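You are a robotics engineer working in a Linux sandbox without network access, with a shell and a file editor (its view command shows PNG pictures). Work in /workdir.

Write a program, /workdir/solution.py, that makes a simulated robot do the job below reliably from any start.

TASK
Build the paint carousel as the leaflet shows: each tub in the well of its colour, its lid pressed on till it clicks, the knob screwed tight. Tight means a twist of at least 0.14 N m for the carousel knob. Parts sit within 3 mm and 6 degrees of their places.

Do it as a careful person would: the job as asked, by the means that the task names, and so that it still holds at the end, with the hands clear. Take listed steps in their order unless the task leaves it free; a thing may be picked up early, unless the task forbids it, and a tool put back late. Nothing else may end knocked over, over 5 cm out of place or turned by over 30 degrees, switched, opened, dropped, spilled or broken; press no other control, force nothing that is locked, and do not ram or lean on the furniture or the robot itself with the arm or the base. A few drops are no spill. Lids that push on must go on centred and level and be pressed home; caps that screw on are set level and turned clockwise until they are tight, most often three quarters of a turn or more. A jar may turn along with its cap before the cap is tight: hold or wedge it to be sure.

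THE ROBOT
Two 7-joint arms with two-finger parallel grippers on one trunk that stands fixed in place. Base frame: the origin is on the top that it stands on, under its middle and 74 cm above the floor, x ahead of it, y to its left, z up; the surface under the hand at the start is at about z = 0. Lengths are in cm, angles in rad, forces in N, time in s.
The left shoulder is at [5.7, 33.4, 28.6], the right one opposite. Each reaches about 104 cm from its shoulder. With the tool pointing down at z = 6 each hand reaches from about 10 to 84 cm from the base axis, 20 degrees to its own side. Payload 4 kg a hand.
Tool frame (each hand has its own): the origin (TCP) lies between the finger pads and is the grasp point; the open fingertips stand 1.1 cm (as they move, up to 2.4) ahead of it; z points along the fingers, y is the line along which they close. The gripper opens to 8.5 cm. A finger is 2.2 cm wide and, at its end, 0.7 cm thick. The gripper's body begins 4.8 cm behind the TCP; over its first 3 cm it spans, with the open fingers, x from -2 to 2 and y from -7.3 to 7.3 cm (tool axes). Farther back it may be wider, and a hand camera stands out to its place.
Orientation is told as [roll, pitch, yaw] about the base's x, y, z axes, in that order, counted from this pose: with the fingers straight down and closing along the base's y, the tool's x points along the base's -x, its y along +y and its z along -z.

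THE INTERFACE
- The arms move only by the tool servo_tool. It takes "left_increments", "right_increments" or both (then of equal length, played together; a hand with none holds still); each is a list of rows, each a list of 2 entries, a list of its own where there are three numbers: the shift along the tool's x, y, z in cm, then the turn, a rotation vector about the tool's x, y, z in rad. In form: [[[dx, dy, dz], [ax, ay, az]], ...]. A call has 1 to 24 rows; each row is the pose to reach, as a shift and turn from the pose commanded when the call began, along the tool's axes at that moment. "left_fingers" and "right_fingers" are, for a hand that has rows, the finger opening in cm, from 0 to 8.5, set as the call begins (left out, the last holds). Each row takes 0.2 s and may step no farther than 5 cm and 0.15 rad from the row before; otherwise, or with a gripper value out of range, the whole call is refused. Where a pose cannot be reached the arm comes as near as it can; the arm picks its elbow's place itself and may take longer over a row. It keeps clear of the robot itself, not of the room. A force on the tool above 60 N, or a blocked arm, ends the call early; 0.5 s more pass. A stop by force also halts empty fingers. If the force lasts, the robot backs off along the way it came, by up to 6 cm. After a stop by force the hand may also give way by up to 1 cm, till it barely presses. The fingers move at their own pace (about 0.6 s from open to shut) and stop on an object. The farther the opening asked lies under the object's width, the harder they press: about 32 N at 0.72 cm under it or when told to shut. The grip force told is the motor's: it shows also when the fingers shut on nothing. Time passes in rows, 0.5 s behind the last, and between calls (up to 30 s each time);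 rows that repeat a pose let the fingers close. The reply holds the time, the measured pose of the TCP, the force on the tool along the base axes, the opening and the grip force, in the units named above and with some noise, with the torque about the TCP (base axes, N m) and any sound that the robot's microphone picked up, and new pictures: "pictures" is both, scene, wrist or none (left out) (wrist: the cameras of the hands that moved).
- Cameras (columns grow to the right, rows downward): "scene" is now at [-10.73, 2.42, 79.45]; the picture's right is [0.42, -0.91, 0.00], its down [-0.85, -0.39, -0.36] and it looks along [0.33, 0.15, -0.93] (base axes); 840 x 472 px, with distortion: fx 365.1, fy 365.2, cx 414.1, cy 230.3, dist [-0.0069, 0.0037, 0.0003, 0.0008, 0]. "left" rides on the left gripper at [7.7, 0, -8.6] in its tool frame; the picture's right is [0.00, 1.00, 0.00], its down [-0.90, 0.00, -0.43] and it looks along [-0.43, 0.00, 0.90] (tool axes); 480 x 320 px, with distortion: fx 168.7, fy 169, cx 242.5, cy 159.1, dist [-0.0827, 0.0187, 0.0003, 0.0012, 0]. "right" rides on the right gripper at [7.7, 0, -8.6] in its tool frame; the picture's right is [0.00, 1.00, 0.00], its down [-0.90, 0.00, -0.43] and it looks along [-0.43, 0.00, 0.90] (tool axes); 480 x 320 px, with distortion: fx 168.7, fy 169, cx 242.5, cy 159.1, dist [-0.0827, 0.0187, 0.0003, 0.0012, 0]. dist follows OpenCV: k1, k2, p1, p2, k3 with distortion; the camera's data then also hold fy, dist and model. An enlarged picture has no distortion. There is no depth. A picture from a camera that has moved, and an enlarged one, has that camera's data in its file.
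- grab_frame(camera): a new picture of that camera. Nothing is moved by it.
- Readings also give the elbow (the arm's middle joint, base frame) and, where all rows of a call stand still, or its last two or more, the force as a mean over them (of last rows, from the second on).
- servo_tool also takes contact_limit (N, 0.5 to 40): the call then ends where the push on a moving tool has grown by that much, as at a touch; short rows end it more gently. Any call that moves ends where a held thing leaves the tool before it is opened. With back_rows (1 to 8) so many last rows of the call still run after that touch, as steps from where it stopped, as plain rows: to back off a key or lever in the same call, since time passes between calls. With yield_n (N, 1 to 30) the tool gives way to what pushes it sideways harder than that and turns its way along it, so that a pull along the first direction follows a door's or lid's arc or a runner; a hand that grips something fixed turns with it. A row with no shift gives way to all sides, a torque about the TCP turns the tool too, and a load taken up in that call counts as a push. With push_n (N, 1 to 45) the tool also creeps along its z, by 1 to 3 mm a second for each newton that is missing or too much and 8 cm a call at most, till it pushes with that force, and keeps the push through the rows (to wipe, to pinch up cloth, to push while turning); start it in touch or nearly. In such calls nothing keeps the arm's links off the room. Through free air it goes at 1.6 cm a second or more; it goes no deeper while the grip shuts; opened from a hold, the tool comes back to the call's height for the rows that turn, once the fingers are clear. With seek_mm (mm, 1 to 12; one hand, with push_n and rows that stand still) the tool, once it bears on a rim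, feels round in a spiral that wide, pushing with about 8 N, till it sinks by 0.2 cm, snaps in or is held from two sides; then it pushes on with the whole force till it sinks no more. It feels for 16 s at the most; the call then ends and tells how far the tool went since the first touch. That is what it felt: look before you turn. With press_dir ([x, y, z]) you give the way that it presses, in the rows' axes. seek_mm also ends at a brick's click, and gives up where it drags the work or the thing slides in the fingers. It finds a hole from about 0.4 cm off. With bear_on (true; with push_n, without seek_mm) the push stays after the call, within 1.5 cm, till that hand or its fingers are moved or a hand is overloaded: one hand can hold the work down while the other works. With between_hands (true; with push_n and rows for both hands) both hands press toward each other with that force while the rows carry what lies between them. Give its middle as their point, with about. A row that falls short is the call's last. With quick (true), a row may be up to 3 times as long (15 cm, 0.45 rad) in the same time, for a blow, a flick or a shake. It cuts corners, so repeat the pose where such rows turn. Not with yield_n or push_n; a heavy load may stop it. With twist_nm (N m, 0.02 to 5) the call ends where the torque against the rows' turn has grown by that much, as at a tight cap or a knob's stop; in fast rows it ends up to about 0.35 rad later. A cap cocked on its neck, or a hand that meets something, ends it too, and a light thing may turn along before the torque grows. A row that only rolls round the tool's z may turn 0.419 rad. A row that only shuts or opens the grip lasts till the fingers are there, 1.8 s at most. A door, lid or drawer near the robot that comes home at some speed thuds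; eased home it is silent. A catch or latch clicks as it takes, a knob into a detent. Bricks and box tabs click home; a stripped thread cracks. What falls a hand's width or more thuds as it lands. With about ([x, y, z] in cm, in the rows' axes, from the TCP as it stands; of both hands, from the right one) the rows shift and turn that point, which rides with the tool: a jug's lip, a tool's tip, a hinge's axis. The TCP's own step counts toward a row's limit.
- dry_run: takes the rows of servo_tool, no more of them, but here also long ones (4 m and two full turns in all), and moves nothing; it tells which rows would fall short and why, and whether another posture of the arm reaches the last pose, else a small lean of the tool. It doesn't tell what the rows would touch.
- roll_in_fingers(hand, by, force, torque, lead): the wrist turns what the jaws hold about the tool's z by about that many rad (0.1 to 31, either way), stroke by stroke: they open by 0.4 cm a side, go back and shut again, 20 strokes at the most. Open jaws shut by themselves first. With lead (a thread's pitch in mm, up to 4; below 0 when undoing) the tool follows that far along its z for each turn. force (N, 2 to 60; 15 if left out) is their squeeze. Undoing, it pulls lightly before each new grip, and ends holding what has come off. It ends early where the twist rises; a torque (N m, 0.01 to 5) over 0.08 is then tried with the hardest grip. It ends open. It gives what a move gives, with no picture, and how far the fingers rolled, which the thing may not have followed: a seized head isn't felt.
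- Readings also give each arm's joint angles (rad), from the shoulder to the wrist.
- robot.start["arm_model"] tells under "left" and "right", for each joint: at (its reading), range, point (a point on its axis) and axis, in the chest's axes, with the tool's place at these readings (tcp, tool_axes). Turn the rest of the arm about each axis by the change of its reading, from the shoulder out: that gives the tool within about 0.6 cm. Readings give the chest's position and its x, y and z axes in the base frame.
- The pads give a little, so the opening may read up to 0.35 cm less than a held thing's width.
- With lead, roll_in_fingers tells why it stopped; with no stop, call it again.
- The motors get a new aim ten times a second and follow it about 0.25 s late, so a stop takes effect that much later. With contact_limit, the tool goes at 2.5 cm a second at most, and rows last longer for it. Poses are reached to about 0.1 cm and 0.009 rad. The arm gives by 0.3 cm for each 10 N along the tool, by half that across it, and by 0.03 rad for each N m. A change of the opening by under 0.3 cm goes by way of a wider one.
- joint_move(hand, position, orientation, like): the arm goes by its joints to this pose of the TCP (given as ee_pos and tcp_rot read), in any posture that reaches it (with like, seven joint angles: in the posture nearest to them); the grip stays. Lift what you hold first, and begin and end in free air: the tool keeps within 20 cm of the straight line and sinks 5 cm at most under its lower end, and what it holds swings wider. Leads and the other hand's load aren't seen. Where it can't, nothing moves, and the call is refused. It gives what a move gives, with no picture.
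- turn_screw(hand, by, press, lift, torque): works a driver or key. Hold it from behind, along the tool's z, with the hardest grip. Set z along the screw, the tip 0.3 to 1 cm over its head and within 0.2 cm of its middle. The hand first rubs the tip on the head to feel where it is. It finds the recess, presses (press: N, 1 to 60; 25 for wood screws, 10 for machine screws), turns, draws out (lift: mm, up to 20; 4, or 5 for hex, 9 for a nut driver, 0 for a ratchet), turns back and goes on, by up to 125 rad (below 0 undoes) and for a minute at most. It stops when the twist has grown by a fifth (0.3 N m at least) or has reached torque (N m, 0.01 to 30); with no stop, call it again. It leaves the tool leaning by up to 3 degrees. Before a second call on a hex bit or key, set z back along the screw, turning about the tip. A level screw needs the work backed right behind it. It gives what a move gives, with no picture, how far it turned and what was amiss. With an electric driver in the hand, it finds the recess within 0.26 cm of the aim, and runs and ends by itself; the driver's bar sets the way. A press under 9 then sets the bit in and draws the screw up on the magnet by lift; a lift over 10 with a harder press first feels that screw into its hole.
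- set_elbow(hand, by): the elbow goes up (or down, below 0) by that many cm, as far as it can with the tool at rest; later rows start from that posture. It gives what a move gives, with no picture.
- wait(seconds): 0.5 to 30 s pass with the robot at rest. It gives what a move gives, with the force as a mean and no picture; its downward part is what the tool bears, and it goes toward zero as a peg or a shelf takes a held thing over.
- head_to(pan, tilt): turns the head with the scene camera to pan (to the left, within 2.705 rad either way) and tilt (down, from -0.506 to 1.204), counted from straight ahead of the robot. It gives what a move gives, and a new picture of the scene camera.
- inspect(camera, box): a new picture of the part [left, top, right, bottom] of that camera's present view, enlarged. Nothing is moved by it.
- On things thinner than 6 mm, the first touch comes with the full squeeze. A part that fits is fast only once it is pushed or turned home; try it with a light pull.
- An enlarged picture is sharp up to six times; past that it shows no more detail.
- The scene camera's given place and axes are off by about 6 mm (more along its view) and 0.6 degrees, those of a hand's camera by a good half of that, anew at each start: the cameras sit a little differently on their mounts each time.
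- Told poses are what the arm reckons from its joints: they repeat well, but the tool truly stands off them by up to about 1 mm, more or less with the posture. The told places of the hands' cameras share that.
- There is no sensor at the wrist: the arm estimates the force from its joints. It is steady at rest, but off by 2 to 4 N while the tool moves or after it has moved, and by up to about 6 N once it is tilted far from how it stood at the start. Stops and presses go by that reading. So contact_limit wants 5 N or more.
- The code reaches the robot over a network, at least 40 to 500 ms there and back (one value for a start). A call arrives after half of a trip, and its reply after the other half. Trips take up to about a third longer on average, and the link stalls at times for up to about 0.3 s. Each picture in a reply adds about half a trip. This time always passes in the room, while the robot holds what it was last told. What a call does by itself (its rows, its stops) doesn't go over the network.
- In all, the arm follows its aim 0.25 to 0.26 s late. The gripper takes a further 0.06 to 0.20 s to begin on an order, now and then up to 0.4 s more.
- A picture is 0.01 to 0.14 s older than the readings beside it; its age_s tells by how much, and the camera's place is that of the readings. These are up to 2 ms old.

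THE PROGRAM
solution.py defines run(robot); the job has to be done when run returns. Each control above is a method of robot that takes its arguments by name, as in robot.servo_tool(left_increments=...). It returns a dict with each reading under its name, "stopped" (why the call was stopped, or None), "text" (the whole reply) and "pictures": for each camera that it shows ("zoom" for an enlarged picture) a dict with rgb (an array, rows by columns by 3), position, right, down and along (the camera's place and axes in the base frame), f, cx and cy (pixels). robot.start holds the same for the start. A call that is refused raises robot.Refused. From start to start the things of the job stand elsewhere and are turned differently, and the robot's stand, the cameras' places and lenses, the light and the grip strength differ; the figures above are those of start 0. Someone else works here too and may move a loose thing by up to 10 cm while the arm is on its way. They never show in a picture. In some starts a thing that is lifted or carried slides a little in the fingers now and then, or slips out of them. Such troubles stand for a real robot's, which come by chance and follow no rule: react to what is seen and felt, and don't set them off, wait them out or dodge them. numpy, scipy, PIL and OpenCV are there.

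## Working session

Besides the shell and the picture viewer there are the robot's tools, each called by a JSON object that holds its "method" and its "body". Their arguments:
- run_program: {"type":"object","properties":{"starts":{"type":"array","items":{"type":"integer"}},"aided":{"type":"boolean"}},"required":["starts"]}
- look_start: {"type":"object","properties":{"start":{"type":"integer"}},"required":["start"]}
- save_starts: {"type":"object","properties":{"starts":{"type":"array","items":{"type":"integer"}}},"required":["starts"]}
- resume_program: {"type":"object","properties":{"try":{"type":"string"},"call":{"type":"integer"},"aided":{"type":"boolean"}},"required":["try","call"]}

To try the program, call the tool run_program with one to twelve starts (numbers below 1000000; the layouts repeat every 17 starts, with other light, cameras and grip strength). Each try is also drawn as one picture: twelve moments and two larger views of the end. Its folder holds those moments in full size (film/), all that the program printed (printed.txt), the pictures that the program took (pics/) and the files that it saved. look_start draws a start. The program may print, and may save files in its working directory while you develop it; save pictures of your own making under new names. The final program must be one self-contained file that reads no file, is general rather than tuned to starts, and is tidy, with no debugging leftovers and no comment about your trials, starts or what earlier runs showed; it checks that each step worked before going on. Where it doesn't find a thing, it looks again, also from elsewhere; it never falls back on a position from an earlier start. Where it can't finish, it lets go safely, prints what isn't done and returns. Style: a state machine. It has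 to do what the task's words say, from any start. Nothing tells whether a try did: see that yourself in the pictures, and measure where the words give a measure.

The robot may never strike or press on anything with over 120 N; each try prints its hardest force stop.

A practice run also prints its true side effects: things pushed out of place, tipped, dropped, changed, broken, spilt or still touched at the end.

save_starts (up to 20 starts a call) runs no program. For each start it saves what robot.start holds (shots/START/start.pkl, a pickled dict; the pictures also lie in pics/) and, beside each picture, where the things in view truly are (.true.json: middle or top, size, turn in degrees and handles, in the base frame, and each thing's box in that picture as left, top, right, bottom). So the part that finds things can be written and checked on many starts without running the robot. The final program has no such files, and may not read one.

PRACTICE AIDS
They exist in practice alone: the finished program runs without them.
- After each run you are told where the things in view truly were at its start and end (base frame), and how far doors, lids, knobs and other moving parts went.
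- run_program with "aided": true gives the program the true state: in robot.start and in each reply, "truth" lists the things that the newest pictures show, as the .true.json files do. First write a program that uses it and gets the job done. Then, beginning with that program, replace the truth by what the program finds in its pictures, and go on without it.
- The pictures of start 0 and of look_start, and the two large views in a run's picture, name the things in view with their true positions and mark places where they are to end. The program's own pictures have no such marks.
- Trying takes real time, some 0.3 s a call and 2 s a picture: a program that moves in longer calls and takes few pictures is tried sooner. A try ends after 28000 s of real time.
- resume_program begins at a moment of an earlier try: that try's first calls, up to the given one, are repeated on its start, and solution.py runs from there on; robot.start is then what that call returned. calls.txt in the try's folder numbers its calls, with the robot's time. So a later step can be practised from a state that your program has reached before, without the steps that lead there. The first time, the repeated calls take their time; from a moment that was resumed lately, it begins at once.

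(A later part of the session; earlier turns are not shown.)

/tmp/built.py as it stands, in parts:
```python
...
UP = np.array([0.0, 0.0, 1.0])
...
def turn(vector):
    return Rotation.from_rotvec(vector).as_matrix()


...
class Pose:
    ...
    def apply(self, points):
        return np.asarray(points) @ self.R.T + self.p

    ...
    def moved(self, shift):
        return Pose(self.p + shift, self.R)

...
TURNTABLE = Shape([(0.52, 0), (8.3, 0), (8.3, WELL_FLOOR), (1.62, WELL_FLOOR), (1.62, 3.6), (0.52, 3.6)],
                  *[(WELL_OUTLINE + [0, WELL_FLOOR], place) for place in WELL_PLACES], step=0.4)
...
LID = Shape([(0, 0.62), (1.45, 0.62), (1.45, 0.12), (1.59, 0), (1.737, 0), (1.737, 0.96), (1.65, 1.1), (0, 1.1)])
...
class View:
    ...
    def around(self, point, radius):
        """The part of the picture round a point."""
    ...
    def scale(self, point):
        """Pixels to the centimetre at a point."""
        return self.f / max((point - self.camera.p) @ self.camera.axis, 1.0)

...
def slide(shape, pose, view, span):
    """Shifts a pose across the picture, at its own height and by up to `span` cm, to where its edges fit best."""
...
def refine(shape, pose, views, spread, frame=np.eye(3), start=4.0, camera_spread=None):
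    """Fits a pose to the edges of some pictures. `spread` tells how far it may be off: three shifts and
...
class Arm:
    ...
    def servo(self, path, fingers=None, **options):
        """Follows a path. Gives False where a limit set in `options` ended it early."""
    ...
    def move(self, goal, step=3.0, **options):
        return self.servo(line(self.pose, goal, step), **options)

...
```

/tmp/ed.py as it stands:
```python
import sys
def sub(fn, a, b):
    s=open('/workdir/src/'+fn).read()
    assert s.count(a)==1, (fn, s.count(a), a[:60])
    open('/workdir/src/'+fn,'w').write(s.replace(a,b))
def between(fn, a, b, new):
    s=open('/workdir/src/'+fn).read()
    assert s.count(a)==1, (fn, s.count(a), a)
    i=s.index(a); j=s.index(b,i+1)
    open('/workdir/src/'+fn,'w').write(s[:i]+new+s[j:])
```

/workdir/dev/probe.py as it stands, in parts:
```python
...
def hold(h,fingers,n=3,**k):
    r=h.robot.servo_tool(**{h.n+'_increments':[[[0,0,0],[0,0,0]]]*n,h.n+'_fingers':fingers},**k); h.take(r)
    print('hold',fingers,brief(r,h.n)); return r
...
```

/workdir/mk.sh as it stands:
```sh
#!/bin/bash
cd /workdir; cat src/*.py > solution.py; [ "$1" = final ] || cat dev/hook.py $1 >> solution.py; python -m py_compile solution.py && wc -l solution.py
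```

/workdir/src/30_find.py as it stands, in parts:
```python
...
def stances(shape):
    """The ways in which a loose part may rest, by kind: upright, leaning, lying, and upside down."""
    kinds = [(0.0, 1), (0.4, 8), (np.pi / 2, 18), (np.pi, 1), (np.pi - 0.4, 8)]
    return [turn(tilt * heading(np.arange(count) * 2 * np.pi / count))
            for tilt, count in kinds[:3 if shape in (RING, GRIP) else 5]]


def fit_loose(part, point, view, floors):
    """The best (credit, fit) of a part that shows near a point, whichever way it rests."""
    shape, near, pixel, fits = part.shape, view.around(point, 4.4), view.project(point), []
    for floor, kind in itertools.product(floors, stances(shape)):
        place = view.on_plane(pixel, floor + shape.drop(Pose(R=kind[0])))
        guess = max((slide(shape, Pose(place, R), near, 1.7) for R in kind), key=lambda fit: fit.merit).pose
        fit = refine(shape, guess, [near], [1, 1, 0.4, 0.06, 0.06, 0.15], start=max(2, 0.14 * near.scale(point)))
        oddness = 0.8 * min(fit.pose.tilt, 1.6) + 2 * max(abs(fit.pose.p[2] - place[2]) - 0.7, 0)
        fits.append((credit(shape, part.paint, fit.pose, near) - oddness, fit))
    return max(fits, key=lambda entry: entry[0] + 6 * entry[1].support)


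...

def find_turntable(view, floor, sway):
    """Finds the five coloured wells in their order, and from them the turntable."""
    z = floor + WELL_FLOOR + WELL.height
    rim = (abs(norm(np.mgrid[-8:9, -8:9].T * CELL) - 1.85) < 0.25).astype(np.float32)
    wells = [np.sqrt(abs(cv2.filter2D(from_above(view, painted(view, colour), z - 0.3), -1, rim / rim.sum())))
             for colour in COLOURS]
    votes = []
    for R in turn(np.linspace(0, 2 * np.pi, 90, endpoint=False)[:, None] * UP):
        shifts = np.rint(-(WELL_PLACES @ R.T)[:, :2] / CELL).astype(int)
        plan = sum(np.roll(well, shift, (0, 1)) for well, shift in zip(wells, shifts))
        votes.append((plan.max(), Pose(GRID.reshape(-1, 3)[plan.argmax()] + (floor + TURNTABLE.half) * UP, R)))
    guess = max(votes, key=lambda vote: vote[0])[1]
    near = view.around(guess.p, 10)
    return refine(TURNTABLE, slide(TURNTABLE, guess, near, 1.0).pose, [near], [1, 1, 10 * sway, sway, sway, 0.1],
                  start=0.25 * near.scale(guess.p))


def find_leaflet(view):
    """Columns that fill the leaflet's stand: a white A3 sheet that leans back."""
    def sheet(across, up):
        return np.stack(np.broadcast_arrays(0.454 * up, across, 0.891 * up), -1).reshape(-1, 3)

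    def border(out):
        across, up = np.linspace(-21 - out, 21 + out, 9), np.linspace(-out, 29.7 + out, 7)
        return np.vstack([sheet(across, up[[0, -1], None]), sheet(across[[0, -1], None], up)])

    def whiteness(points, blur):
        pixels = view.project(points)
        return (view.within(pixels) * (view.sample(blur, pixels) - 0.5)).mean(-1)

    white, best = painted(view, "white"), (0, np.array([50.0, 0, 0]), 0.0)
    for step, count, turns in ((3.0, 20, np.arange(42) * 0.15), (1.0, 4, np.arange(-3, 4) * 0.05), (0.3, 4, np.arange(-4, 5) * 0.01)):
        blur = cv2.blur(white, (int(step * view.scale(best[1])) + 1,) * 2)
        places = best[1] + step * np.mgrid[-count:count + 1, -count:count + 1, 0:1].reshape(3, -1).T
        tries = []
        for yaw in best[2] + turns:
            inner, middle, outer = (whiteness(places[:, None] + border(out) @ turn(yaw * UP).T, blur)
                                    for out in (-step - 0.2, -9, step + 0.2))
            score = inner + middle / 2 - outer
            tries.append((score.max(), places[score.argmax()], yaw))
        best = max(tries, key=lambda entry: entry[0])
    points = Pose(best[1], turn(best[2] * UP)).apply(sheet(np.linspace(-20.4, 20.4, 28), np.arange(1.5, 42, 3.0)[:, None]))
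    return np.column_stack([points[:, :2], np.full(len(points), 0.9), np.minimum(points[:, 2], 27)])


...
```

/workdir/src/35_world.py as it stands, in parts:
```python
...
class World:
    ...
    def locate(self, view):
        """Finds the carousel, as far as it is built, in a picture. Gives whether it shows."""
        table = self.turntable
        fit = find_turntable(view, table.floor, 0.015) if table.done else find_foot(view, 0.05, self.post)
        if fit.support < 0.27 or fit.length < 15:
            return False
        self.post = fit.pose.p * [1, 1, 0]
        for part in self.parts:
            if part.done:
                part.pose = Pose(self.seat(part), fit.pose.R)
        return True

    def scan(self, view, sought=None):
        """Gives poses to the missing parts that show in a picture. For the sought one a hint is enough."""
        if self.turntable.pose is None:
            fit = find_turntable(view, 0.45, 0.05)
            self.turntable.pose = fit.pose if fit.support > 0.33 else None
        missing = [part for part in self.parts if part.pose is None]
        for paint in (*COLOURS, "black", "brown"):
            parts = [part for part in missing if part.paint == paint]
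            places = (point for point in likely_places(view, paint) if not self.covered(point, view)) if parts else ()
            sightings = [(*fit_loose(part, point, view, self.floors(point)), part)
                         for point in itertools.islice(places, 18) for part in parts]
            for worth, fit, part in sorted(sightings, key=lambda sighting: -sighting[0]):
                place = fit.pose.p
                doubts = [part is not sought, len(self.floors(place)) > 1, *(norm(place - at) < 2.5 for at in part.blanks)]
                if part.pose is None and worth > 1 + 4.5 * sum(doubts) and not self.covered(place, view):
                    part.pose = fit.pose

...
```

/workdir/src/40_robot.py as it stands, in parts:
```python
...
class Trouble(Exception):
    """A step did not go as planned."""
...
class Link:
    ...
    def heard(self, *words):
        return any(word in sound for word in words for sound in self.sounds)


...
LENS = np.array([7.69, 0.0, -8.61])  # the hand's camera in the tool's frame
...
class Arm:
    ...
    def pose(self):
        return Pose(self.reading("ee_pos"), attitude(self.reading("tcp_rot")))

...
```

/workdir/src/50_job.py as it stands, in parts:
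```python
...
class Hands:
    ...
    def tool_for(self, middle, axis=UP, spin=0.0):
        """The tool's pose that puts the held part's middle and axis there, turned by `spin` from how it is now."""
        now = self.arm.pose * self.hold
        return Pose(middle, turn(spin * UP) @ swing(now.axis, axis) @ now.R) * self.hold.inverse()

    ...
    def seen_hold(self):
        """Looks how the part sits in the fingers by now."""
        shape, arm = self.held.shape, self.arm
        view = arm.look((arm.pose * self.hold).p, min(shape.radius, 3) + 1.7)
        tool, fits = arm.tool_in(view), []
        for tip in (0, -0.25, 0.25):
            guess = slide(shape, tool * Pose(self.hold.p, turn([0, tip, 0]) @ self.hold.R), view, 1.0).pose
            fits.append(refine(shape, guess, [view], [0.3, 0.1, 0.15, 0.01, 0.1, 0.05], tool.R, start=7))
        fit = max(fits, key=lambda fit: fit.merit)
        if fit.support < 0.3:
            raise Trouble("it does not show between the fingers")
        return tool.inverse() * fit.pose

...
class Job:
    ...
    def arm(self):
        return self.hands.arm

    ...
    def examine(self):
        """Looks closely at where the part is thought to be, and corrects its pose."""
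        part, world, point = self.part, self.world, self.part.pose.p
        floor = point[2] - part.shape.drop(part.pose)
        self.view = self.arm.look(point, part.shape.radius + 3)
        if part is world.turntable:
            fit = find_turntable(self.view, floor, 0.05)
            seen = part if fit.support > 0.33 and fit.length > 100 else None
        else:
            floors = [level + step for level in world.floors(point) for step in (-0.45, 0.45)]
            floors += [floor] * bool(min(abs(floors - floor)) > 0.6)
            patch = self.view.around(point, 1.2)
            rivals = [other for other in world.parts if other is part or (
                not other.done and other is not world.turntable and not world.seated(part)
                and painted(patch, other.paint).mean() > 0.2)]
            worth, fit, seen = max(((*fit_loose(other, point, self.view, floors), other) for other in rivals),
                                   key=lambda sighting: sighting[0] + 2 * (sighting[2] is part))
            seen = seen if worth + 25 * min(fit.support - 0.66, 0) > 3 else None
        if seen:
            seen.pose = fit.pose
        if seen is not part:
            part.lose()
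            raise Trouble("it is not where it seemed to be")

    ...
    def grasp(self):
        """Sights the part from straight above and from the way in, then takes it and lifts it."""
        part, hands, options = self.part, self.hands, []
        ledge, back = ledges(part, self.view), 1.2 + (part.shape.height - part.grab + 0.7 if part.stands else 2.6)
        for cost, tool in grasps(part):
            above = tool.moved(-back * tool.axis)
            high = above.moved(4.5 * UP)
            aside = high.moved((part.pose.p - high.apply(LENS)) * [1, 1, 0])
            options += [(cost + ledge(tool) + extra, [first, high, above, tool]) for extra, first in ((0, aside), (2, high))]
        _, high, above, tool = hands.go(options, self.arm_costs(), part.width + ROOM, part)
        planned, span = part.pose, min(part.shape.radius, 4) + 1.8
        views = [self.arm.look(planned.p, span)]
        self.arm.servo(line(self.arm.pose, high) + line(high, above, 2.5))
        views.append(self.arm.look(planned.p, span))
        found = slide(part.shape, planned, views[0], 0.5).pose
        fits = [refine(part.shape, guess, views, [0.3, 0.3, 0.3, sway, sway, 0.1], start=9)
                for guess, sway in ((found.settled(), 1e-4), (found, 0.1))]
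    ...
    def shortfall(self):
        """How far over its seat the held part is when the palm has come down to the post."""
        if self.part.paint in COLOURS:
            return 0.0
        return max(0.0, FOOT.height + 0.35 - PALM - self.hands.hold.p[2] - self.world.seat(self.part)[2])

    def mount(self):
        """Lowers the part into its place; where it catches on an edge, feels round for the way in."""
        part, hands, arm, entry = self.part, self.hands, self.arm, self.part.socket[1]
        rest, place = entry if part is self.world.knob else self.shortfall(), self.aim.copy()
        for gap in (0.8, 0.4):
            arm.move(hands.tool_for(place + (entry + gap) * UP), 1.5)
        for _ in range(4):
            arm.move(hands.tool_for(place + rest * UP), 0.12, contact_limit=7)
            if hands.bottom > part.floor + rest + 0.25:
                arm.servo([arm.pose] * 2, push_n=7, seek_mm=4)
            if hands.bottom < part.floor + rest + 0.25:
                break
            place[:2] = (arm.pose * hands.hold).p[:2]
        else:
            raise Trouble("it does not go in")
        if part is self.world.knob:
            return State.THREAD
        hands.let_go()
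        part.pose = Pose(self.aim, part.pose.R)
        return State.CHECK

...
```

View /workdir/pics/a.png

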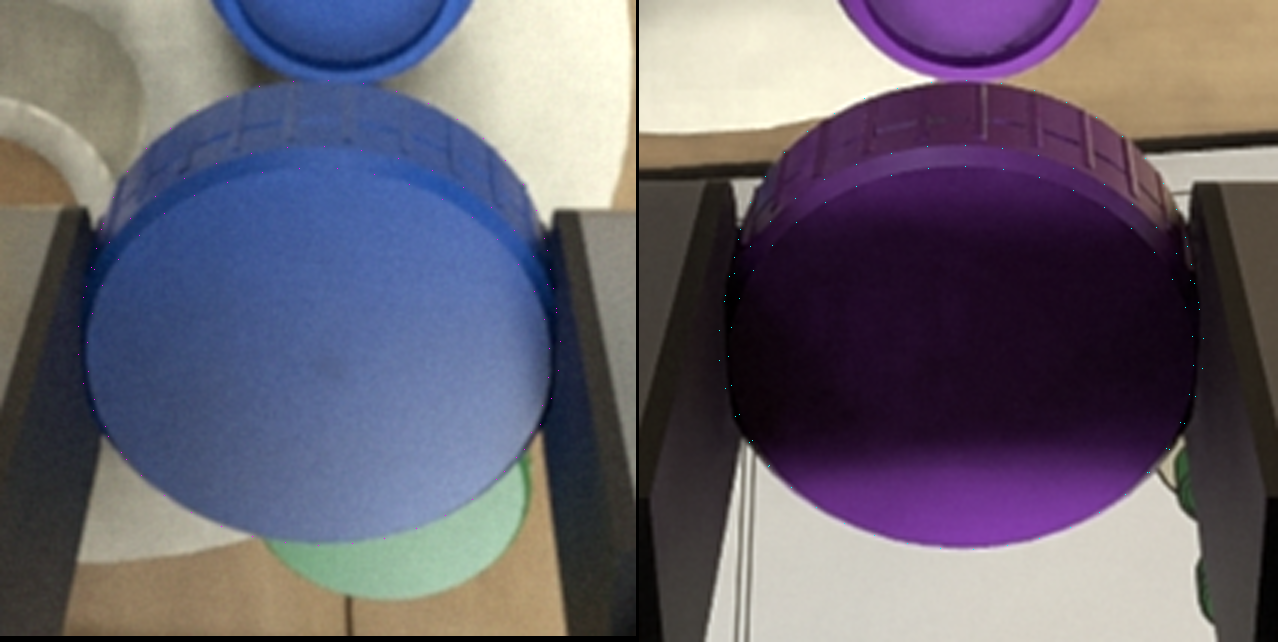

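```bash
cd /tmp; cat > e5.py <<'EOF'
from ed import *
R,J,F,W='40_robot.py','50_job.py','30_find.py','35_world.py'
between(J,'''        for tip in (0, -0.25, 0.25):''','''        if fit.support < 0.3:
            raise Trouble("it does not show between''','''        for tip, sag in ((0, 0), (0, 0.4), (0, 0.8), (0, 1.2), (-0.25, 0.2), (0.25, 0.2)):
            guess = (tool * Pose(self.hold.p, turn([0, tip, 0]) @ self.hold.R)).moved(-sag * UP)
            guess = slide(shape, guess, view, 1.0).pose
            fit = refine(shape, guess, [view], [0.3, 0.1, 0.15, 0.01, 0.05, 0.05], tool.R, start=5)
            fits.append((fit.support - 0.04 * (sag > 0) - 0.2 * abs(tip), fit))
        fit = max(fits, key=lambda entry: entry[0])[1]
''')
sub(F,'def find_turntable(view, floor, sway):','def find_turntable(view, floor, loose):')
sub(F,'''and from them the turntable."""''','''and from them the turntable. A loose one may lean."""''')
between(F,'''    near = view.around(guess.p, 10)''','''

def find_leaflet''','''    near, scale, sway = view.around(guess.p, 10), view.scale(guess.p), 0.05 if loose else 0.015
    guess = slide(TURNTABLE, guess, near, 1.0).pose
    fits = [refine(TURNTABLE, guess, [near], [1, 1, 10 * sway, sway, sway, 0.1], start=0.25 * scale)]
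    for _ in range(3 * loose):
        fits.append(refine(TURNTABLE, fits[-1].pose, [near], [1, 1, 2, 0.3, 0.3, 0.2], start=0.5 * scale))
    return max(fits, key=lambda fit: fit.support + 0.04 * (fit is fits[0]))
''')
sub(W,'find_turntable(view, table.floor, 0.015)','find_turntable(view, table.floor, loose=False)')
sub(W,'find_turntable(view, 0.45, 0.05)','find_turntable(view, 0.45, loose=True)')
sub(J,'find_turntable(self.view, floor, 0.05)','find_turntable(self.view, point[2] - part.shape.half, loose=True)')
sub(F,'''    for floor, kind in itertools.product(floors, stances(shape)):
''','''    lay = [part.pose.R] if part.pose and not part.stands else []
    for floor, kind in itertools.product(floors, stances(shape) + [lay] * len(lay)):
''')
sub(F,'''near) - oddness, fit))''','''near) - oddness + 3 * (kind is lay), fit))''')
sub(J,'''            aside = high.moved((part.pose.p - high.apply(LENS)) * [1, 1, 0])
''','''            overhead = (part.pose.p - high.apply(LENS)) * [1, 1, 0]
            aside = high.moved(overhead if tool.R[2, 0] > -0.2 else -LENS[0] * tool.R[:, 0])
''')
sub(J,'''            if hands.bottom < part.floor + rest + 0.25:
''','''            if hands.bottom < part.floor + rest + 0.25 or part.shape is LID and self.link.heard("snap", "click"):
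''')
EOF
python e5.py; cd /workdir; ./mk.sh; f(){ grep -B$3 -A$4 -m1 "$2" runs/020_start$1/log.txt | cut -c1-200 | sed 's/the force on the tool change.//'; echo; }; f 29 TROUBLE 5 10; f 30 TROUBLE 7 9;  f 22 "MOUNT bear" 0 20; grep -h -A3 "MOUNT.*\(lid\|tub\)" runs/020_*/log.txt | grep call | cut -c1-200; grep -c SET_DOWN runs/020_*/log.txt | tr '\n' ' '; grep -ho "HEARD [a-z ,]*" runs/0[12]*/log.txt | sort | uniq -c
```

```text
1641 solution.py
[166] APPROACH turntable [39.52 46.81  1.89] t4.6
[177]     at left [39.32 46.71 11.76] [-0.01 -0.   -2.11] q [-0.5  0.4 -0.2  2.1  0.1  0.7 -0.8]
[177]     supports [0.46]
[177] GRASP turntable 
[179]     at left [34.65 40.1  11.73] [ 0.   -0.02 -2.18] q [-0.5  0.3 -0.2  2.2  0.1  0.6 -0.8]
[181]   !!! TROUBLE grasp turntable it has moved [39.42 46.65  7.27]
[181]     supports [0.22, 0.35, 0.04]
[181] RECOVER turntable 
[183] APPROACH turntable [39.34 46.6   2.3 ] t4.0
[184]     at left [39.4  46.67 12.27] [-0.  -0.  -2.1] q [-0.5  0.4 -0.2  2.1  0.1  0.7 -0.8]
[184]     supports [0.69]
[184] GRASP turntable 
[186]     at left [37.27 45.49 11.5 ] [-0.   -0.   -2.15] q [-0.5  0.4 -0.2  2.1  0.1  0.6 -0.7]
[193]     took [0.03 0.   2.5 ] t179.9 3.19 40.0
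[195]     supports [0.63, 0.63, 0.63]
[195] CARRY turntable 

[253] APPROACH knob [20.34 44.31  0.96] t1.5
[257]     at left [20.87 45.32 10.8 ] [ 0.   -0.12 -2.1 ] q [-0.7  0.2  0.   2.5 -0.1  0.6 -0.2]
[257]     fit v35 knob 15.3 0.9 [20.33 44.24  0.9 ] t0.5 true ([20.3, 44.1, 0.9], 0, -126.0)
[257] GRASP knob 
[274]     at right [20.78 39.03 10.16] [-0.01  0.25 -1.47] q [ 1.1  1.1 -0.6  0.8  0.5  1.1  0.1]
[280]       call servo {'contact_limit': 7} stopped in row 9 (right hand):   [20.32, 43.9, 3.27] F [-0.3, 0.9, 1.1] T [-0.07, -0.19, 0.04] 
[281]       call servo {'contact_limit': 7} stopped in row 3 (right hand):   [20.34, 43.87, 3.26] F [-1.7, -1.1, 0.7] T [0.12, -0.17, -0.01] 
[281]   !!! TROUBLE grasp knob the fingers met something [20.34 43.87  3.26]
[281]     supports [0.69, 0.71, 0.91]
[281] RECOVER knob 
[283] APPROACH knob [20.28 44.16  0.89] t0.0
[296]     at left [21.17 45.09 10.83] [-0.   -0.12 -2.36] q [-0.7  0.2 -0.1  2.5  0.   0.6 -0.1]
[296]     fit v38 knob 13.7 0.85 [20.31 44.24  0.88] t0.9 true ([20.3, 44.1, 0.9], 0, -126.0)
[296] GRASP knob 
[299]     at left [21.89 44.07  9.94] [ 0.   -0.42  3.04] q [-0.5  0.4 -0.2  2.3  0.3  0.8  0.1]
[306]     took [ 0.39 -0.    1.81] t157.1 3.21 18.9
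[307]     supports [0.68, 0.67, 0.62]

[124] MOUNT bearing ring [39.07 14.96  2.35]
[130]       call servo {'contact_limit': 7} stopped in row 15 (left hand):   [39.11, 15.09, 12.5] F [-1.3, 0.8, 1.1] T [-0.13, -0.24, -0.06] 
[143]       call servo {'push_n': 7, 'seek_mm': 4} stopped in row 2 (left hand): it sank and bears again, or is  [38.91, 15.16, 6.23] F [-2.6, 1.6, 2.0] T [-0.06, -0.18, -0.09] 
[146] CHECK bearing ring 
[148]     sits v19 True [38.94 15.12  2.29] t0.3 true ([38.8, 15.2, 2.4], 0, -170.0)
[148]     supports [0.55, 0.55]
[148] APPROACH yellow tub [28.44 15.75  2.88] t0.4
[150]     at left [28.44 15.74 12.85] [ 0.    0.   -1.83] q [ 0.6  0.2 -0.1  2.3  0.   0.6 -2. ]
[150]     fit v20 carrying grip 6.7 0.47 [28.91 15.17  2.38] t23.4 true ([33.3, 59.1, 1.8], 0, 115.0)
[150]     fit v20 yellow tub 30.7 0.71 [29.   15.8   1.87] t0.3 true ([28.9, 15.9, 1.9], 0, 66.0)
[150]     fit v20 yellow lid 17.2 0.45 [28.85 14.68  0.71] t175.9 true ([27.9, 7.6, 0.6], 0, 143.0)
[150] GRASP yellow tub 
[155]     at left [23.22 10.68 11.73] [-0.01  0.   -2.42] q [ 0.7  0.3 -0.3  2.3  0.1  0.6 -1.8]
[156]   !!! TROUBLE grasp yellow tub it has moved [28.96 15.86  7.25]
[156]     supports [0.38, 0.38, 0.01]
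[156] RECOVER yellow tub 
[159] APPROACH yellow tub [28.95 15.79  1.8 ] t0.0
[160]     at left [28.91 15.83 11.73] [-0.    0.   -2.36] q [ 0.4  0.3 -0.2  2.3  0.1  0.6 -1.6]
[160]   !!! TROUBLE approach yellow tub it is not where it seemed to be [28.91 15.83 11.73]
[160] RECOVER yellow tub 
[163] SEARCH yellow tub 

[742]       call servo {'right_fingers': 4.8} None HEARD snap [35.81, 20.04, 9.68] F [0.0, 0.0, 1.0] T [-0.01, 0.03, 0.13] 
[872]       call servo {'push_n': 7, 'seek_mm': 4} None  [45.53, 19.64, 7.98] F [-1.8, -1.4, 5.8] T [-0.31, 0.16, -0.23] 
[1332]       call servo {'right_fingers': 4.8} None HEARD snap [38.88, 20.84, 9.6] F [-0.4, -0.4, -1.9] T [0.18, -0.04, -0.28] 
runs/020_start21/log.txt:1 runs/020_start22/log.txt:2 runs/020_start23/log.txt:1 runs/020_start24/log.txt:1 runs/020_start25/log.txt:2 runs/020_start26/log.txt:12 runs/020_start27/log.txt:3 runs/020_start29/log.txt:2 runs/020_start30/log.txt:1 runs/020_start31/log.txt:4 runs/020_start32/log.txt:0 runs/020_start33/log.txt:4      85 HEARD snap 
```

```bash
cd /tmp; cat > e6.py <<'EOF'
from ed import *
J='50_job.py'
between(J,'''        rest, place = entry if part''','''        else:
            raise Trouble("it does not go in")''','''        rest, place = 0.1 + (entry if part is self.world.knob else self.shortfall()), self.aim.copy()
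        home = part.floor + rest + 0.2
        for gap in (0.8, 0.4):
            arm.move(hands.tool_for(place + (entry + gap) * UP), 1.5)
        for _ in range(4):
            arm.move(hands.tool_for(place + rest * UP), 0.12, contact_limit=7)
            if hands.bottom > home:
                arm.servo([arm.pose] * 2, push_n=7, seek_mm=4)
            if hands.bottom < home or (part.shape is LID and self.link.heard("snap", "click")):
                break
            place[:2] = (arm.pose * hands.hold).p[:2]
''')
EOF
python e6.py; cd /workdir; ./mk.sh; (timeout 400 python dev/mock.py 4 1 dm > /tmp/m4.txt 2>&1 &) ; timeout 400 python dev/mock.py 9 2 d > /tmp/m9.txt 2>&1; sleep 30; tail -20 /tmp/m4.txt; tail -20 /tmp/m9.txt; rm -f runs/01[0-7]*/*.pkl; df -h /workdir | tail -1
```

```text
1642 solution.py
  mock put carousel foot [35.5 25.6  5.5] 0
calibrate, bearing ring: the pictures of the foot disagree
  mock put carousel turntable [42.3 42.6  1.8] 0
grasp, turntable: it has moved
  mock put carrying grip [20.4 23.2  1.8] 0
grasp, carrying grip: it has moved
  mock put red tub lid [30.  16.   0.6] 180
carry, red lid: it left the fingers
The carousel is built.
mock 4 1 time 951 not placed: []
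  mock put yellow paint tub [ 60.4 -13.1   1.6] 90
grasp, yellow tub: it left the fingers
check, yellow lid: it does not sit in its place
check, yellow lid: it does not sit in its place
review, knob: it no longer sits in its place
review, knob: it no longer sits in its place
The carousel is built.
mock 9 2 time 927 not placed: []
/dev/vda        252G  3.3G   78G   5% /
```

```bash
cd /workdir; ls; ls runs | tail -20; wc -l src/* solution.py; cat mk.sh
```

```text
__pycache__
dev
mk.sh
pics
runs
shots
show_truth.py
solution.py
src
start0
018_start19
018_start21
018_start24
018_start25
018_start27
018_start28
018_start3
019_start24
020_start21
020_start22
020_start23
020_start24
020_start25
020_start26
020_start27
020_start29
020_start30
020_start31
020_start32
020_start33
    89 src/00_head.py
    85 src/10_shapes.py
   182 src/20_vision.py
   187 src/30_find.py
   145 src/35_world.py
   306 src/40_robot.py
   587 src/50_job.py
  1642 solution.py
  3223 total
#!/bin/bash
cd /workdir; cat src/*.py > solution.py; [ "$1" = final ] || cat dev/hook.py $1 >> solution.py; python -m py_compile solution.py && wc -l solution.py
```

```bash
cd /workdir; cat src/00_head.py src/10_shapes.py src/20_vision.py
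```

```text
"""Builds the paint carousel: ring, turntable, grip and knob on the post, tubs in the wells, lids on the tubs.

Every part is a solid of revolution, so one edge fitter measures them all: on the table, between the
fingers and on the carousel. A state machine takes the parts in the leaflet's order, and checks each
step by sight, touch or sound before it goes on.
"""
import contextlib
import itertools
from dataclasses import dataclass, field
from enum import Enum
from functools import cached_property

import cv2
import numpy as np
from scipy import ndimage
from scipy.spatial import ConvexHull, QhullError, cKDTree
from scipy.spatial.distance import cdist
from scipy.spatial.transform import Rotation

UP = np.array([0.0, 0.0, 1.0])
COLOURS = ("red", "yellow", "green", "blue", "purple")  # the wells, counter-clockwise from above


# ---------------------------------------------------------------- geometry

def norm(v):
    return np.linalg.norm(v, axis=-1)


def unit(v):
    return v / np.maximum(norm(v), 1e-9)[..., None]


def wrap(angle):
    return (angle + np.pi) % (2 * np.pi) - np.pi


def heading(angle):
    return np.stack([np.cos(angle), np.sin(angle), np.zeros_like(angle)], -1)


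def bearing(v):
    return np.arctan2(v[..., 1], v[..., 0])


def turn(vector):
    return Rotation.from_rotvec(vector).as_matrix()


def swing(a, b):
    """The smallest rotation that takes direction a to direction b."""
    cross = np.cross(a, b)
    about = unit(cross) if norm(cross) > 1e-7 else np.array([1.0, 0.0, 0.0])
    return turn(about * np.arctan2(norm(cross), a @ b))


@dataclass(frozen=True)
class Pose:
    p: np.ndarray = field(default_factory=lambda: np.zeros(3))
    R: np.ndarray = field(default_factory=lambda: np.eye(3))

    def __mul__(self, other):
        return Pose(self.apply(other.p), self.R @ other.R)

    def apply(self, points):
        return np.asarray(points) @ self.R.T + self.p

    def inverse(self):
        return Pose(-self.p @ self.R, self.R.T)

    def moved(self, shift):
        return Pose(self.p + shift, self.R)

    def aligned(self, axis):
        return Pose(self.p, swing(self.axis, unit(axis)) @ self.R)

    def settled(self):
        """Upright, upside down or lying, whichever is nearest."""
        return self.aligned(self.axis * (UP if abs(self.axis[2]) > 0.7 else 1 - UP))

    @property
    def axis(self):
        return self.R[:, 2]

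    @property
    def tilt(self):
        return np.arccos(np.clip(self.R[2, 2], -1, 1))


# ---------------------------------------------------------------- the parts' shapes

class Shape:
    """Solids of revolution side by side. An outline is a closed list of (radius, height above the
    bottom); the shape's origin is its middle."""

    def __init__(self, outline, *satellites, step=0.25):
        self.radius, self.height = np.max(outline, 0)
        self.half = self.height / 2
        self.step = step
        faces, points, tangents = [], [], []
        for corners, at in [(outline, np.zeros(3)), *satellites]:
            corners = np.array(corners, float) - [0, self.half]
            sides = np.roll(corners, -1, 0) - corners
            for (r, z), side, before in zip(corners, sides, np.roll(sides, 1, 0)):
                if r > 0 or side[0] > 0:
                    faces.append([at[0], at[1], r, z, *side])
                if r > 0 and unit(side) @ unit(before) < 0.9:
                    a = np.linspace(0, 2 * np.pi, max(20, int(2 * np.pi * r / step)), endpoint=False)
                    points.append(at + r * heading(a) + z * UP)
                    tangents.append(heading(a + np.pi / 2))
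        self.faces = np.array(faces)
        self.creases, self.tangents = np.vstack(points), np.vstack(tangents)

    def hides(self, points, eye):
        """Which points the solid hides from the eye, all in its own frame."""
        x, y, r, z, dr, dz = self.faces.T
        ray = unit(eye - points)
        rise = np.where(abs(ray[:, 2:]) < 1e-4, 1e-4, ray[:, 2:])
        t0, dt = (z - points[:, 2:]) / rise, dz / rise
        x0, y0 = points[:, :1] - x + t0 * ray[:, :1], points[:, 1:2] - y + t0 * ray[:, 1:2]
        dx, dy = dt * ray[:, :1], dt * ray[:, 1:2]
        a, b, c = dx**2 + dy**2 - dr**2 + 1e-12, x0 * dx + y0 * dy - r * dr, x0**2 + y0**2 - r**2
        root = b * b - a * c
        hidden = np.zeros(len(points), bool)
        for sign in (-1, 1):
            s = (sign * np.sqrt(np.maximum(root, 0)) - b) / a
            hidden |= ((root > 0) & (s >= 0) & (s <= 1) & (t0 + s * dt > 0.01)).any(1)
        return hidden

    def edges(self, eye):
        """Points and tangents of the creases and wall silhouettes that the eye sees."""
        points, tangents = [self.creases], [self.tangents]
        for x, y, r, z, dr, dz in self.faces:
            way = eye[:2] - [x, y]
            if dr == 0 and dz > 0.4 and norm(way) > r:
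                heights = np.arange(z + self.step / 4, z + dz, self.step)[:, None] * UP
                for sign in (-1, 1):
                    side = heading(bearing(way) + sign * np.arccos(r / norm(way)))
                    points.append([x, y, 0] + (r + 0.002) * side + heights)
                    tangents.append(np.tile(UP, (len(heights), 1)))
        points, tangents = np.vstack(points), np.vstack(tangents)
        seen = ~self.hides(points, eye)
        return points[seen], tangents[seen]

    def drop(self, pose):
        """How far the lowest point lies under the middle."""
        return self.half * abs(np.cos(pose.tilt)) + self.radius * np.sin(pose.tilt)


def sleeve(radius, height):
    return Shape([(0.68, 0), (radius - 0.06, 0), (radius, 0.06), (radius, height - 0.06), (radius - 0.06, height),
                  (0.68, height), (0.53, height - 0.16), (0.53, 0.16)])


WELL_PLACES = 5.83 * heading(np.arange(5) * 2 * np.pi / 5)
WELL_OUTLINE = np.array([(1.68, 0), (2.04, 0), (2.04, 0.94), (1.9, 0.94), (1.68, 0.77)])
WELL_FLOOR = 0.79
WELL = Shape(WELL_OUTLINE)
SHOULDER = 10.05  # where the post narrows to its threaded stud
STUD_OUTLINE = np.array([(0.49, 0), (0.39, 0.1), (0.39, 0.88), (0.305, 0.97), (0, 0.97)])
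STUD = Shape([(0, 0), *STUD_OUTLINE], step=0.08)
FOOT = Shape([(0, 0), (6.5, 0), (6.5, 0.74), (4, 1.35), (0.49, 1.8), *(STUD_OUTLINE + [0, SHOULDER])])
FOOT_STEPS = ((6.5, 0.8), (5.3, 1.05), (4, 1.35), (2.3, 1.6), (0.5, FOOT.height))
PITCH = 0.125
TURNTABLE = Shape([(0.52, 0), (8.3, 0), (8.3, WELL_FLOOR), (1.62, WELL_FLOOR), (1.62, 3.6), (0.52, 3.6)],
                  *[(WELL_OUTLINE + [0, WELL_FLOOR], place) for place in WELL_PLACES], step=0.4)
RING = sleeve(1.7, 1.1)
GRIP = sleeve(1.2, 3.6)
KNOB = Shape([(0, 1), (0.44, 1), (0.44, 0), (1.587, 0), (1.587, 1.375), (1.197, 1.8), (0, 1.8)])
TUB = Shape([(0, 0), (1.45, 0), (1.6, 0.15), (1.6, 3.17), (1.43, 3.2), (1.43, 3.68), (1.345, 3.8), (1.2, 3.8),
             (1.2, 3.52), (0, 3.52)])
LID = Shape([(0, 0.62), (1.45, 0.62), (1.45, 0.12), (1.59, 0), (1.737, 0), (1.737, 0.96), (1.65, 1.1), (0, 1.1)])


# ---------------------------------------------------------------- pictures

class View:
    """An undistorted picture with its camera."""

    TURN_WEIGHT = 5.0  # pixels of distance that count as much as half a radian of edge direction

    def __init__(self, rgb, f, centre, camera):
        self.rgb, self.f, self.centre, self.camera = np.clip(rgb, 0, 255).astype(np.uint8), f, centre, camera
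        self.size = np.array(self.rgb.shape[1::-1])
        self.screens = []  # (shape, pose) of things that stand in the way

    def around(self, point, radius):
        """The part of the picture round a point."""
        middle, half = self.project(point), 1.15 * radius * self.scale(point) + 8
        u0, v0 = np.clip(middle - half, 0, self.size - 16).astype(int)
        u1, v1 = np.clip(middle + half, 16, self.size).astype(int)
        part = View(self.rgb[v0:v1, u0:u1], self.f, self.centre - [u0, v0], self.camera)
        part.screens = self.screens
        return part

    def project(self, points):
        local = (np.asarray(points) - self.camera.p) @ self.camera.R
        return self.centre + self.f * local[..., :2] / np.maximum(local[..., 2:], 1e-3)

    def on_plane(self, pixels, z):
        flat = (np.asarray(pixels, float) - self.centre) / self.f
        ray = flat @ self.camera.R[:, :2].T + self.camera.axis
        return self.camera.p + ray * (z - self.camera.p[2]) / np.minimum(ray[..., 2:], -1e-3)

    def scale(self, point):
        """Pixels to the centimetre at a point."""
        return self.f / max((point - self.camera.p) @ self.camera.axis, 1.0)

    def within(self, pixels, margin=3):
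        return ((pixels >= margin) & (pixels <= self.size - 1 - margin)).all(-1)

    def sample(self, image, pixels):
        u, v = np.moveaxis(np.clip(np.rint(pixels), 0, self.size - 1).astype(int), -1, 0)
        return image[v, u]

    def smooth(self, colour_space):
        return cv2.cvtColor(cv2.GaussianBlur(self.rgb.astype(np.float32) / 256, (0, 0), 1.1), colour_space)

    @cached_property
    def lab(self):
        return self.smooth(cv2.COLOR_RGB2Lab)

    @cached_property
    def hsv(self):
        return cv2.split(self.smooth(cv2.COLOR_RGB2HSV))

    @cached_property
    def edges(self):
        """Colour edges to a fraction of a pixel: their places, the angles of their normals, their weights."""
        gx, gy = (cv2.Sobel(self.lab, cv2.CV_32F, *order, scale=1 / 8) for order in ((1, 0), (0, 1)))
        xx, yy, xy = (gx * gx).sum(2), (gy * gy).sum(2), (gx * gy).sum(2)
        strength = np.sqrt((xx + yy + np.hypot(xx - yy, 2 * xy)) / 2)
        floor = max(0.2, 2.4 * np.percentile(strength, 35))
        v, u = np.nonzero(strength > floor)
        angle = np.arctan2(2 * xy[v, u], (xx - yy)[v, u]) / 2
        nu, nv, peak = np.cos(angle), np.sin(angle), strength[v, u]
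        ahead, behind, *flanks = (ndimage.map_coordinates(strength, [v + s * nv, u + s * nu], order=1, mode="nearest")
                                  for s in (1, -1, 3, -3))
        weight = np.clip(2 * (peak - 1.3 * np.minimum(*flanks)) / floor - 0.7, 0, 1)  # soft shadows get none
        ridge = (peak >= ahead) & (peak > behind) & (weight > 0.1)
        offset = (ahead - behind) / np.maximum(2 * (2 * peak - ahead - behind), 1e-6)
        return np.column_stack([u + offset * nu, v + offset * nv])[ridge], angle[ridge], weight[ridge]

    def edge_key(self, pixels, angle):
        return np.column_stack([pixels, self.TURN_WEIGHT * heading(2 * angle)[:, :2]])

    @cached_property
    def edge_tree(self):
        return cKDTree(self.edge_key(*self.edges[:2]))

    @cached_property
    def edge_distances(self):
        """For each of eight edge directions, every pixel's distance to such an edge."""
        places, angle, weight = self.edges
        u, v = np.clip(np.rint(places), 0, self.size - 1).astype(int).T
        maps = []
        for k in range(8):
            like = (abs(wrap(2 * angle - k * np.pi / 4)) < 0.62) & (weight > 0.6)
            blank = np.ones(self.rgb.shape[:2], np.uint8)
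            blank[v[like], u[like]] = 0
            maps.append(cv2.distanceTransform(blank, cv2.DIST_L2, 3))
        return np.minimum(np.stack(maps), 50)

    def outline(self, shape, pose):
        """The shape's edges that should show in this picture, in the shape's frame."""
        points, tangents = shape.edges(pose.inverse().apply(self.camera.p))
        seen = self.within(self.project(pose.apply(points)))
        for other, place in self.screens:
            back = place.inverse()
            seen &= ~other.hides((back * pose).apply(points), back.apply(self.camera.p))
        return points[seen], tangents[seen]

    def draw(self, outline, pose):
        """An outline's points in the room, their pixels and the angles of their normals in the picture."""
        points = pose.apply(outline[0])
        pixels = self.project(points)
        along = self.project(points + 0.01 * outline[1] @ pose.R.T) - pixels
        return points, pixels, bearing(along) + np.pi / 2

    def match(self, outline, pose, tolerance):
        """Pairs each outline point with the nearest like edge. Gives the points, their misses in pixels,
        how the misses change as the points move, and how far each pair is to be trusted."""
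        points, pixels, angle = self.draw(outline, pose)
        distance, nearest = self.edge_tree.query(self.edge_key(pixels, angle))
        normal = heading(angle)[:, :2]
        miss = ((pixels - self.edges[0][nearest]) * normal).sum(1)
        astray = np.maximum(distance**2 - miss**2, 0) / (2.5 + tolerance / 2)**2
        trust = self.edges[2][nearest] * np.exp(-(miss / tolerance)**2 / 2 - astray**2)
        depth = (points - self.camera.p) @ self.camera.axis
        slope = np.column_stack([self.f * normal, -(normal * (pixels - self.centre)).sum(1)]) / depth[:, None]
        return points, miss, slope @ self.camera.R.T, trust


@dataclass
class Fit:
    pose: Pose
    support: float  # the share of the expected edges that were found
    length: float  # centimetres of expected edge in a picture
    camera_error: Pose = None

    @property
    def merit(self):
        return (self.support - 0.25) * self.length


def slide(shape, pose, view, span):
    """Shifts a pose across the picture, at its own height and by up to `span` cm, to where its edges fit best."""
    outline = view.outline(shape, pose)
    if len(outline[0]) < 12:
        return Fit(pose, 0.0, 0.0)
    _, pixels, angle = view.draw([part[::1 + len(part) // 200] for part in outline], pose)
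    layer = np.rint(angle / (np.pi / 8)).astype(int) % 8
    shift, step = np.zeros(2), max(1.0, 0.1 * view.scale(pose.p))
    for step, count in ((step, int(span * view.scale(pose.p) / step) + 1), (step / 3, 3)):
        shifts = shift + step * (np.indices([2 * count + 1] * 2).reshape(2, -1).T - count)
        u, v = np.moveaxis(np.clip(np.rint(pixels + shifts[:, None]), 0, view.size - 1).astype(int), -1, 0)
        scores = (1 / (1 + (view.edge_distances[layer, v, u] / (0.7 + 0.7 * step))**2)).mean(1)
        shift = shifts[scores.argmax()]
    place = view.on_plane(view.project(pose.p) + shift, pose.p[2])
    return Fit(Pose(place, pose.R), scores.max(), len(outline[0]) * shape.step)


def refine(shape, pose, views, spread, frame=np.eye(3), start=4.0, camera_spread=None):
    """Fits a pose to the edges of some pictures. `spread` tells how far it may be off: three shifts and
    three turns along the axes of `frame`. With `camera_spread`, the error of the camera's mount is fitted too."""
    guess, cameras, error = pose, [view.camera for view in views], np.zeros(6)
    hold = np.zeros((12, 12))
    hold[:6, :6] = np.kron(np.eye(2), frame.T) / np.array(spread)[:, None]
    hold[6:, 6:] = np.diag(1 / np.array(camera_spread or [1e-6] * 6))
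    for index, tolerance in enumerate([*np.geomspace(start, 1.0, 8), 1.0, 1.0]):
        if index % 5 == 0:
            outlines = [view.outline(shape, pose) for view in views]
        strayed = np.r_[pose.p - guess.p, Rotation.from_matrix(pose.R @ guess.R.T).as_rotvec(), error]
        rows, misses, trusts = [hold], [hold @ strayed], []
        for view, outline in zip(views, outlines):
            if len(outline[0]) < 12 or len(view.edges[0]) == 0:
                continue
            points, miss, slope, trust = view.match(outline, pose, tolerance)
            weight = np.sqrt(trust * min(1, 60 / len(trust))) / (0.5 * tolerance)
            axes, lever = view.camera.R, points - view.camera.p
            rows.append(weight[:, None] * np.hstack([slope, np.cross(points - pose.p, slope),
                                                     -slope @ axes, -np.cross(lever, slope) @ axes]))
            misses.append(weight * miss)
            trusts.append(trust)
        if not trusts:
            return Fit(pose, 0.0, 0.0, Pose())
        change = -np.linalg.lstsq(np.vstack(rows), np.concatenate(misses), rcond=None)[0]
        pose, error = Pose(pose.p + change[:3], turn(change[3:6]) @ pose.R), error + change[6:]
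        camera_error = Pose(error[:3], turn(error[3:]))
        if camera_spread:
            for view, camera in zip(views, cameras):
                view.camera = camera * camera_error
    trust = np.concatenate(trusts)
    return Fit(pose, trust.mean(), len(trust) * shape.step / len(trusts), camera_error)
```

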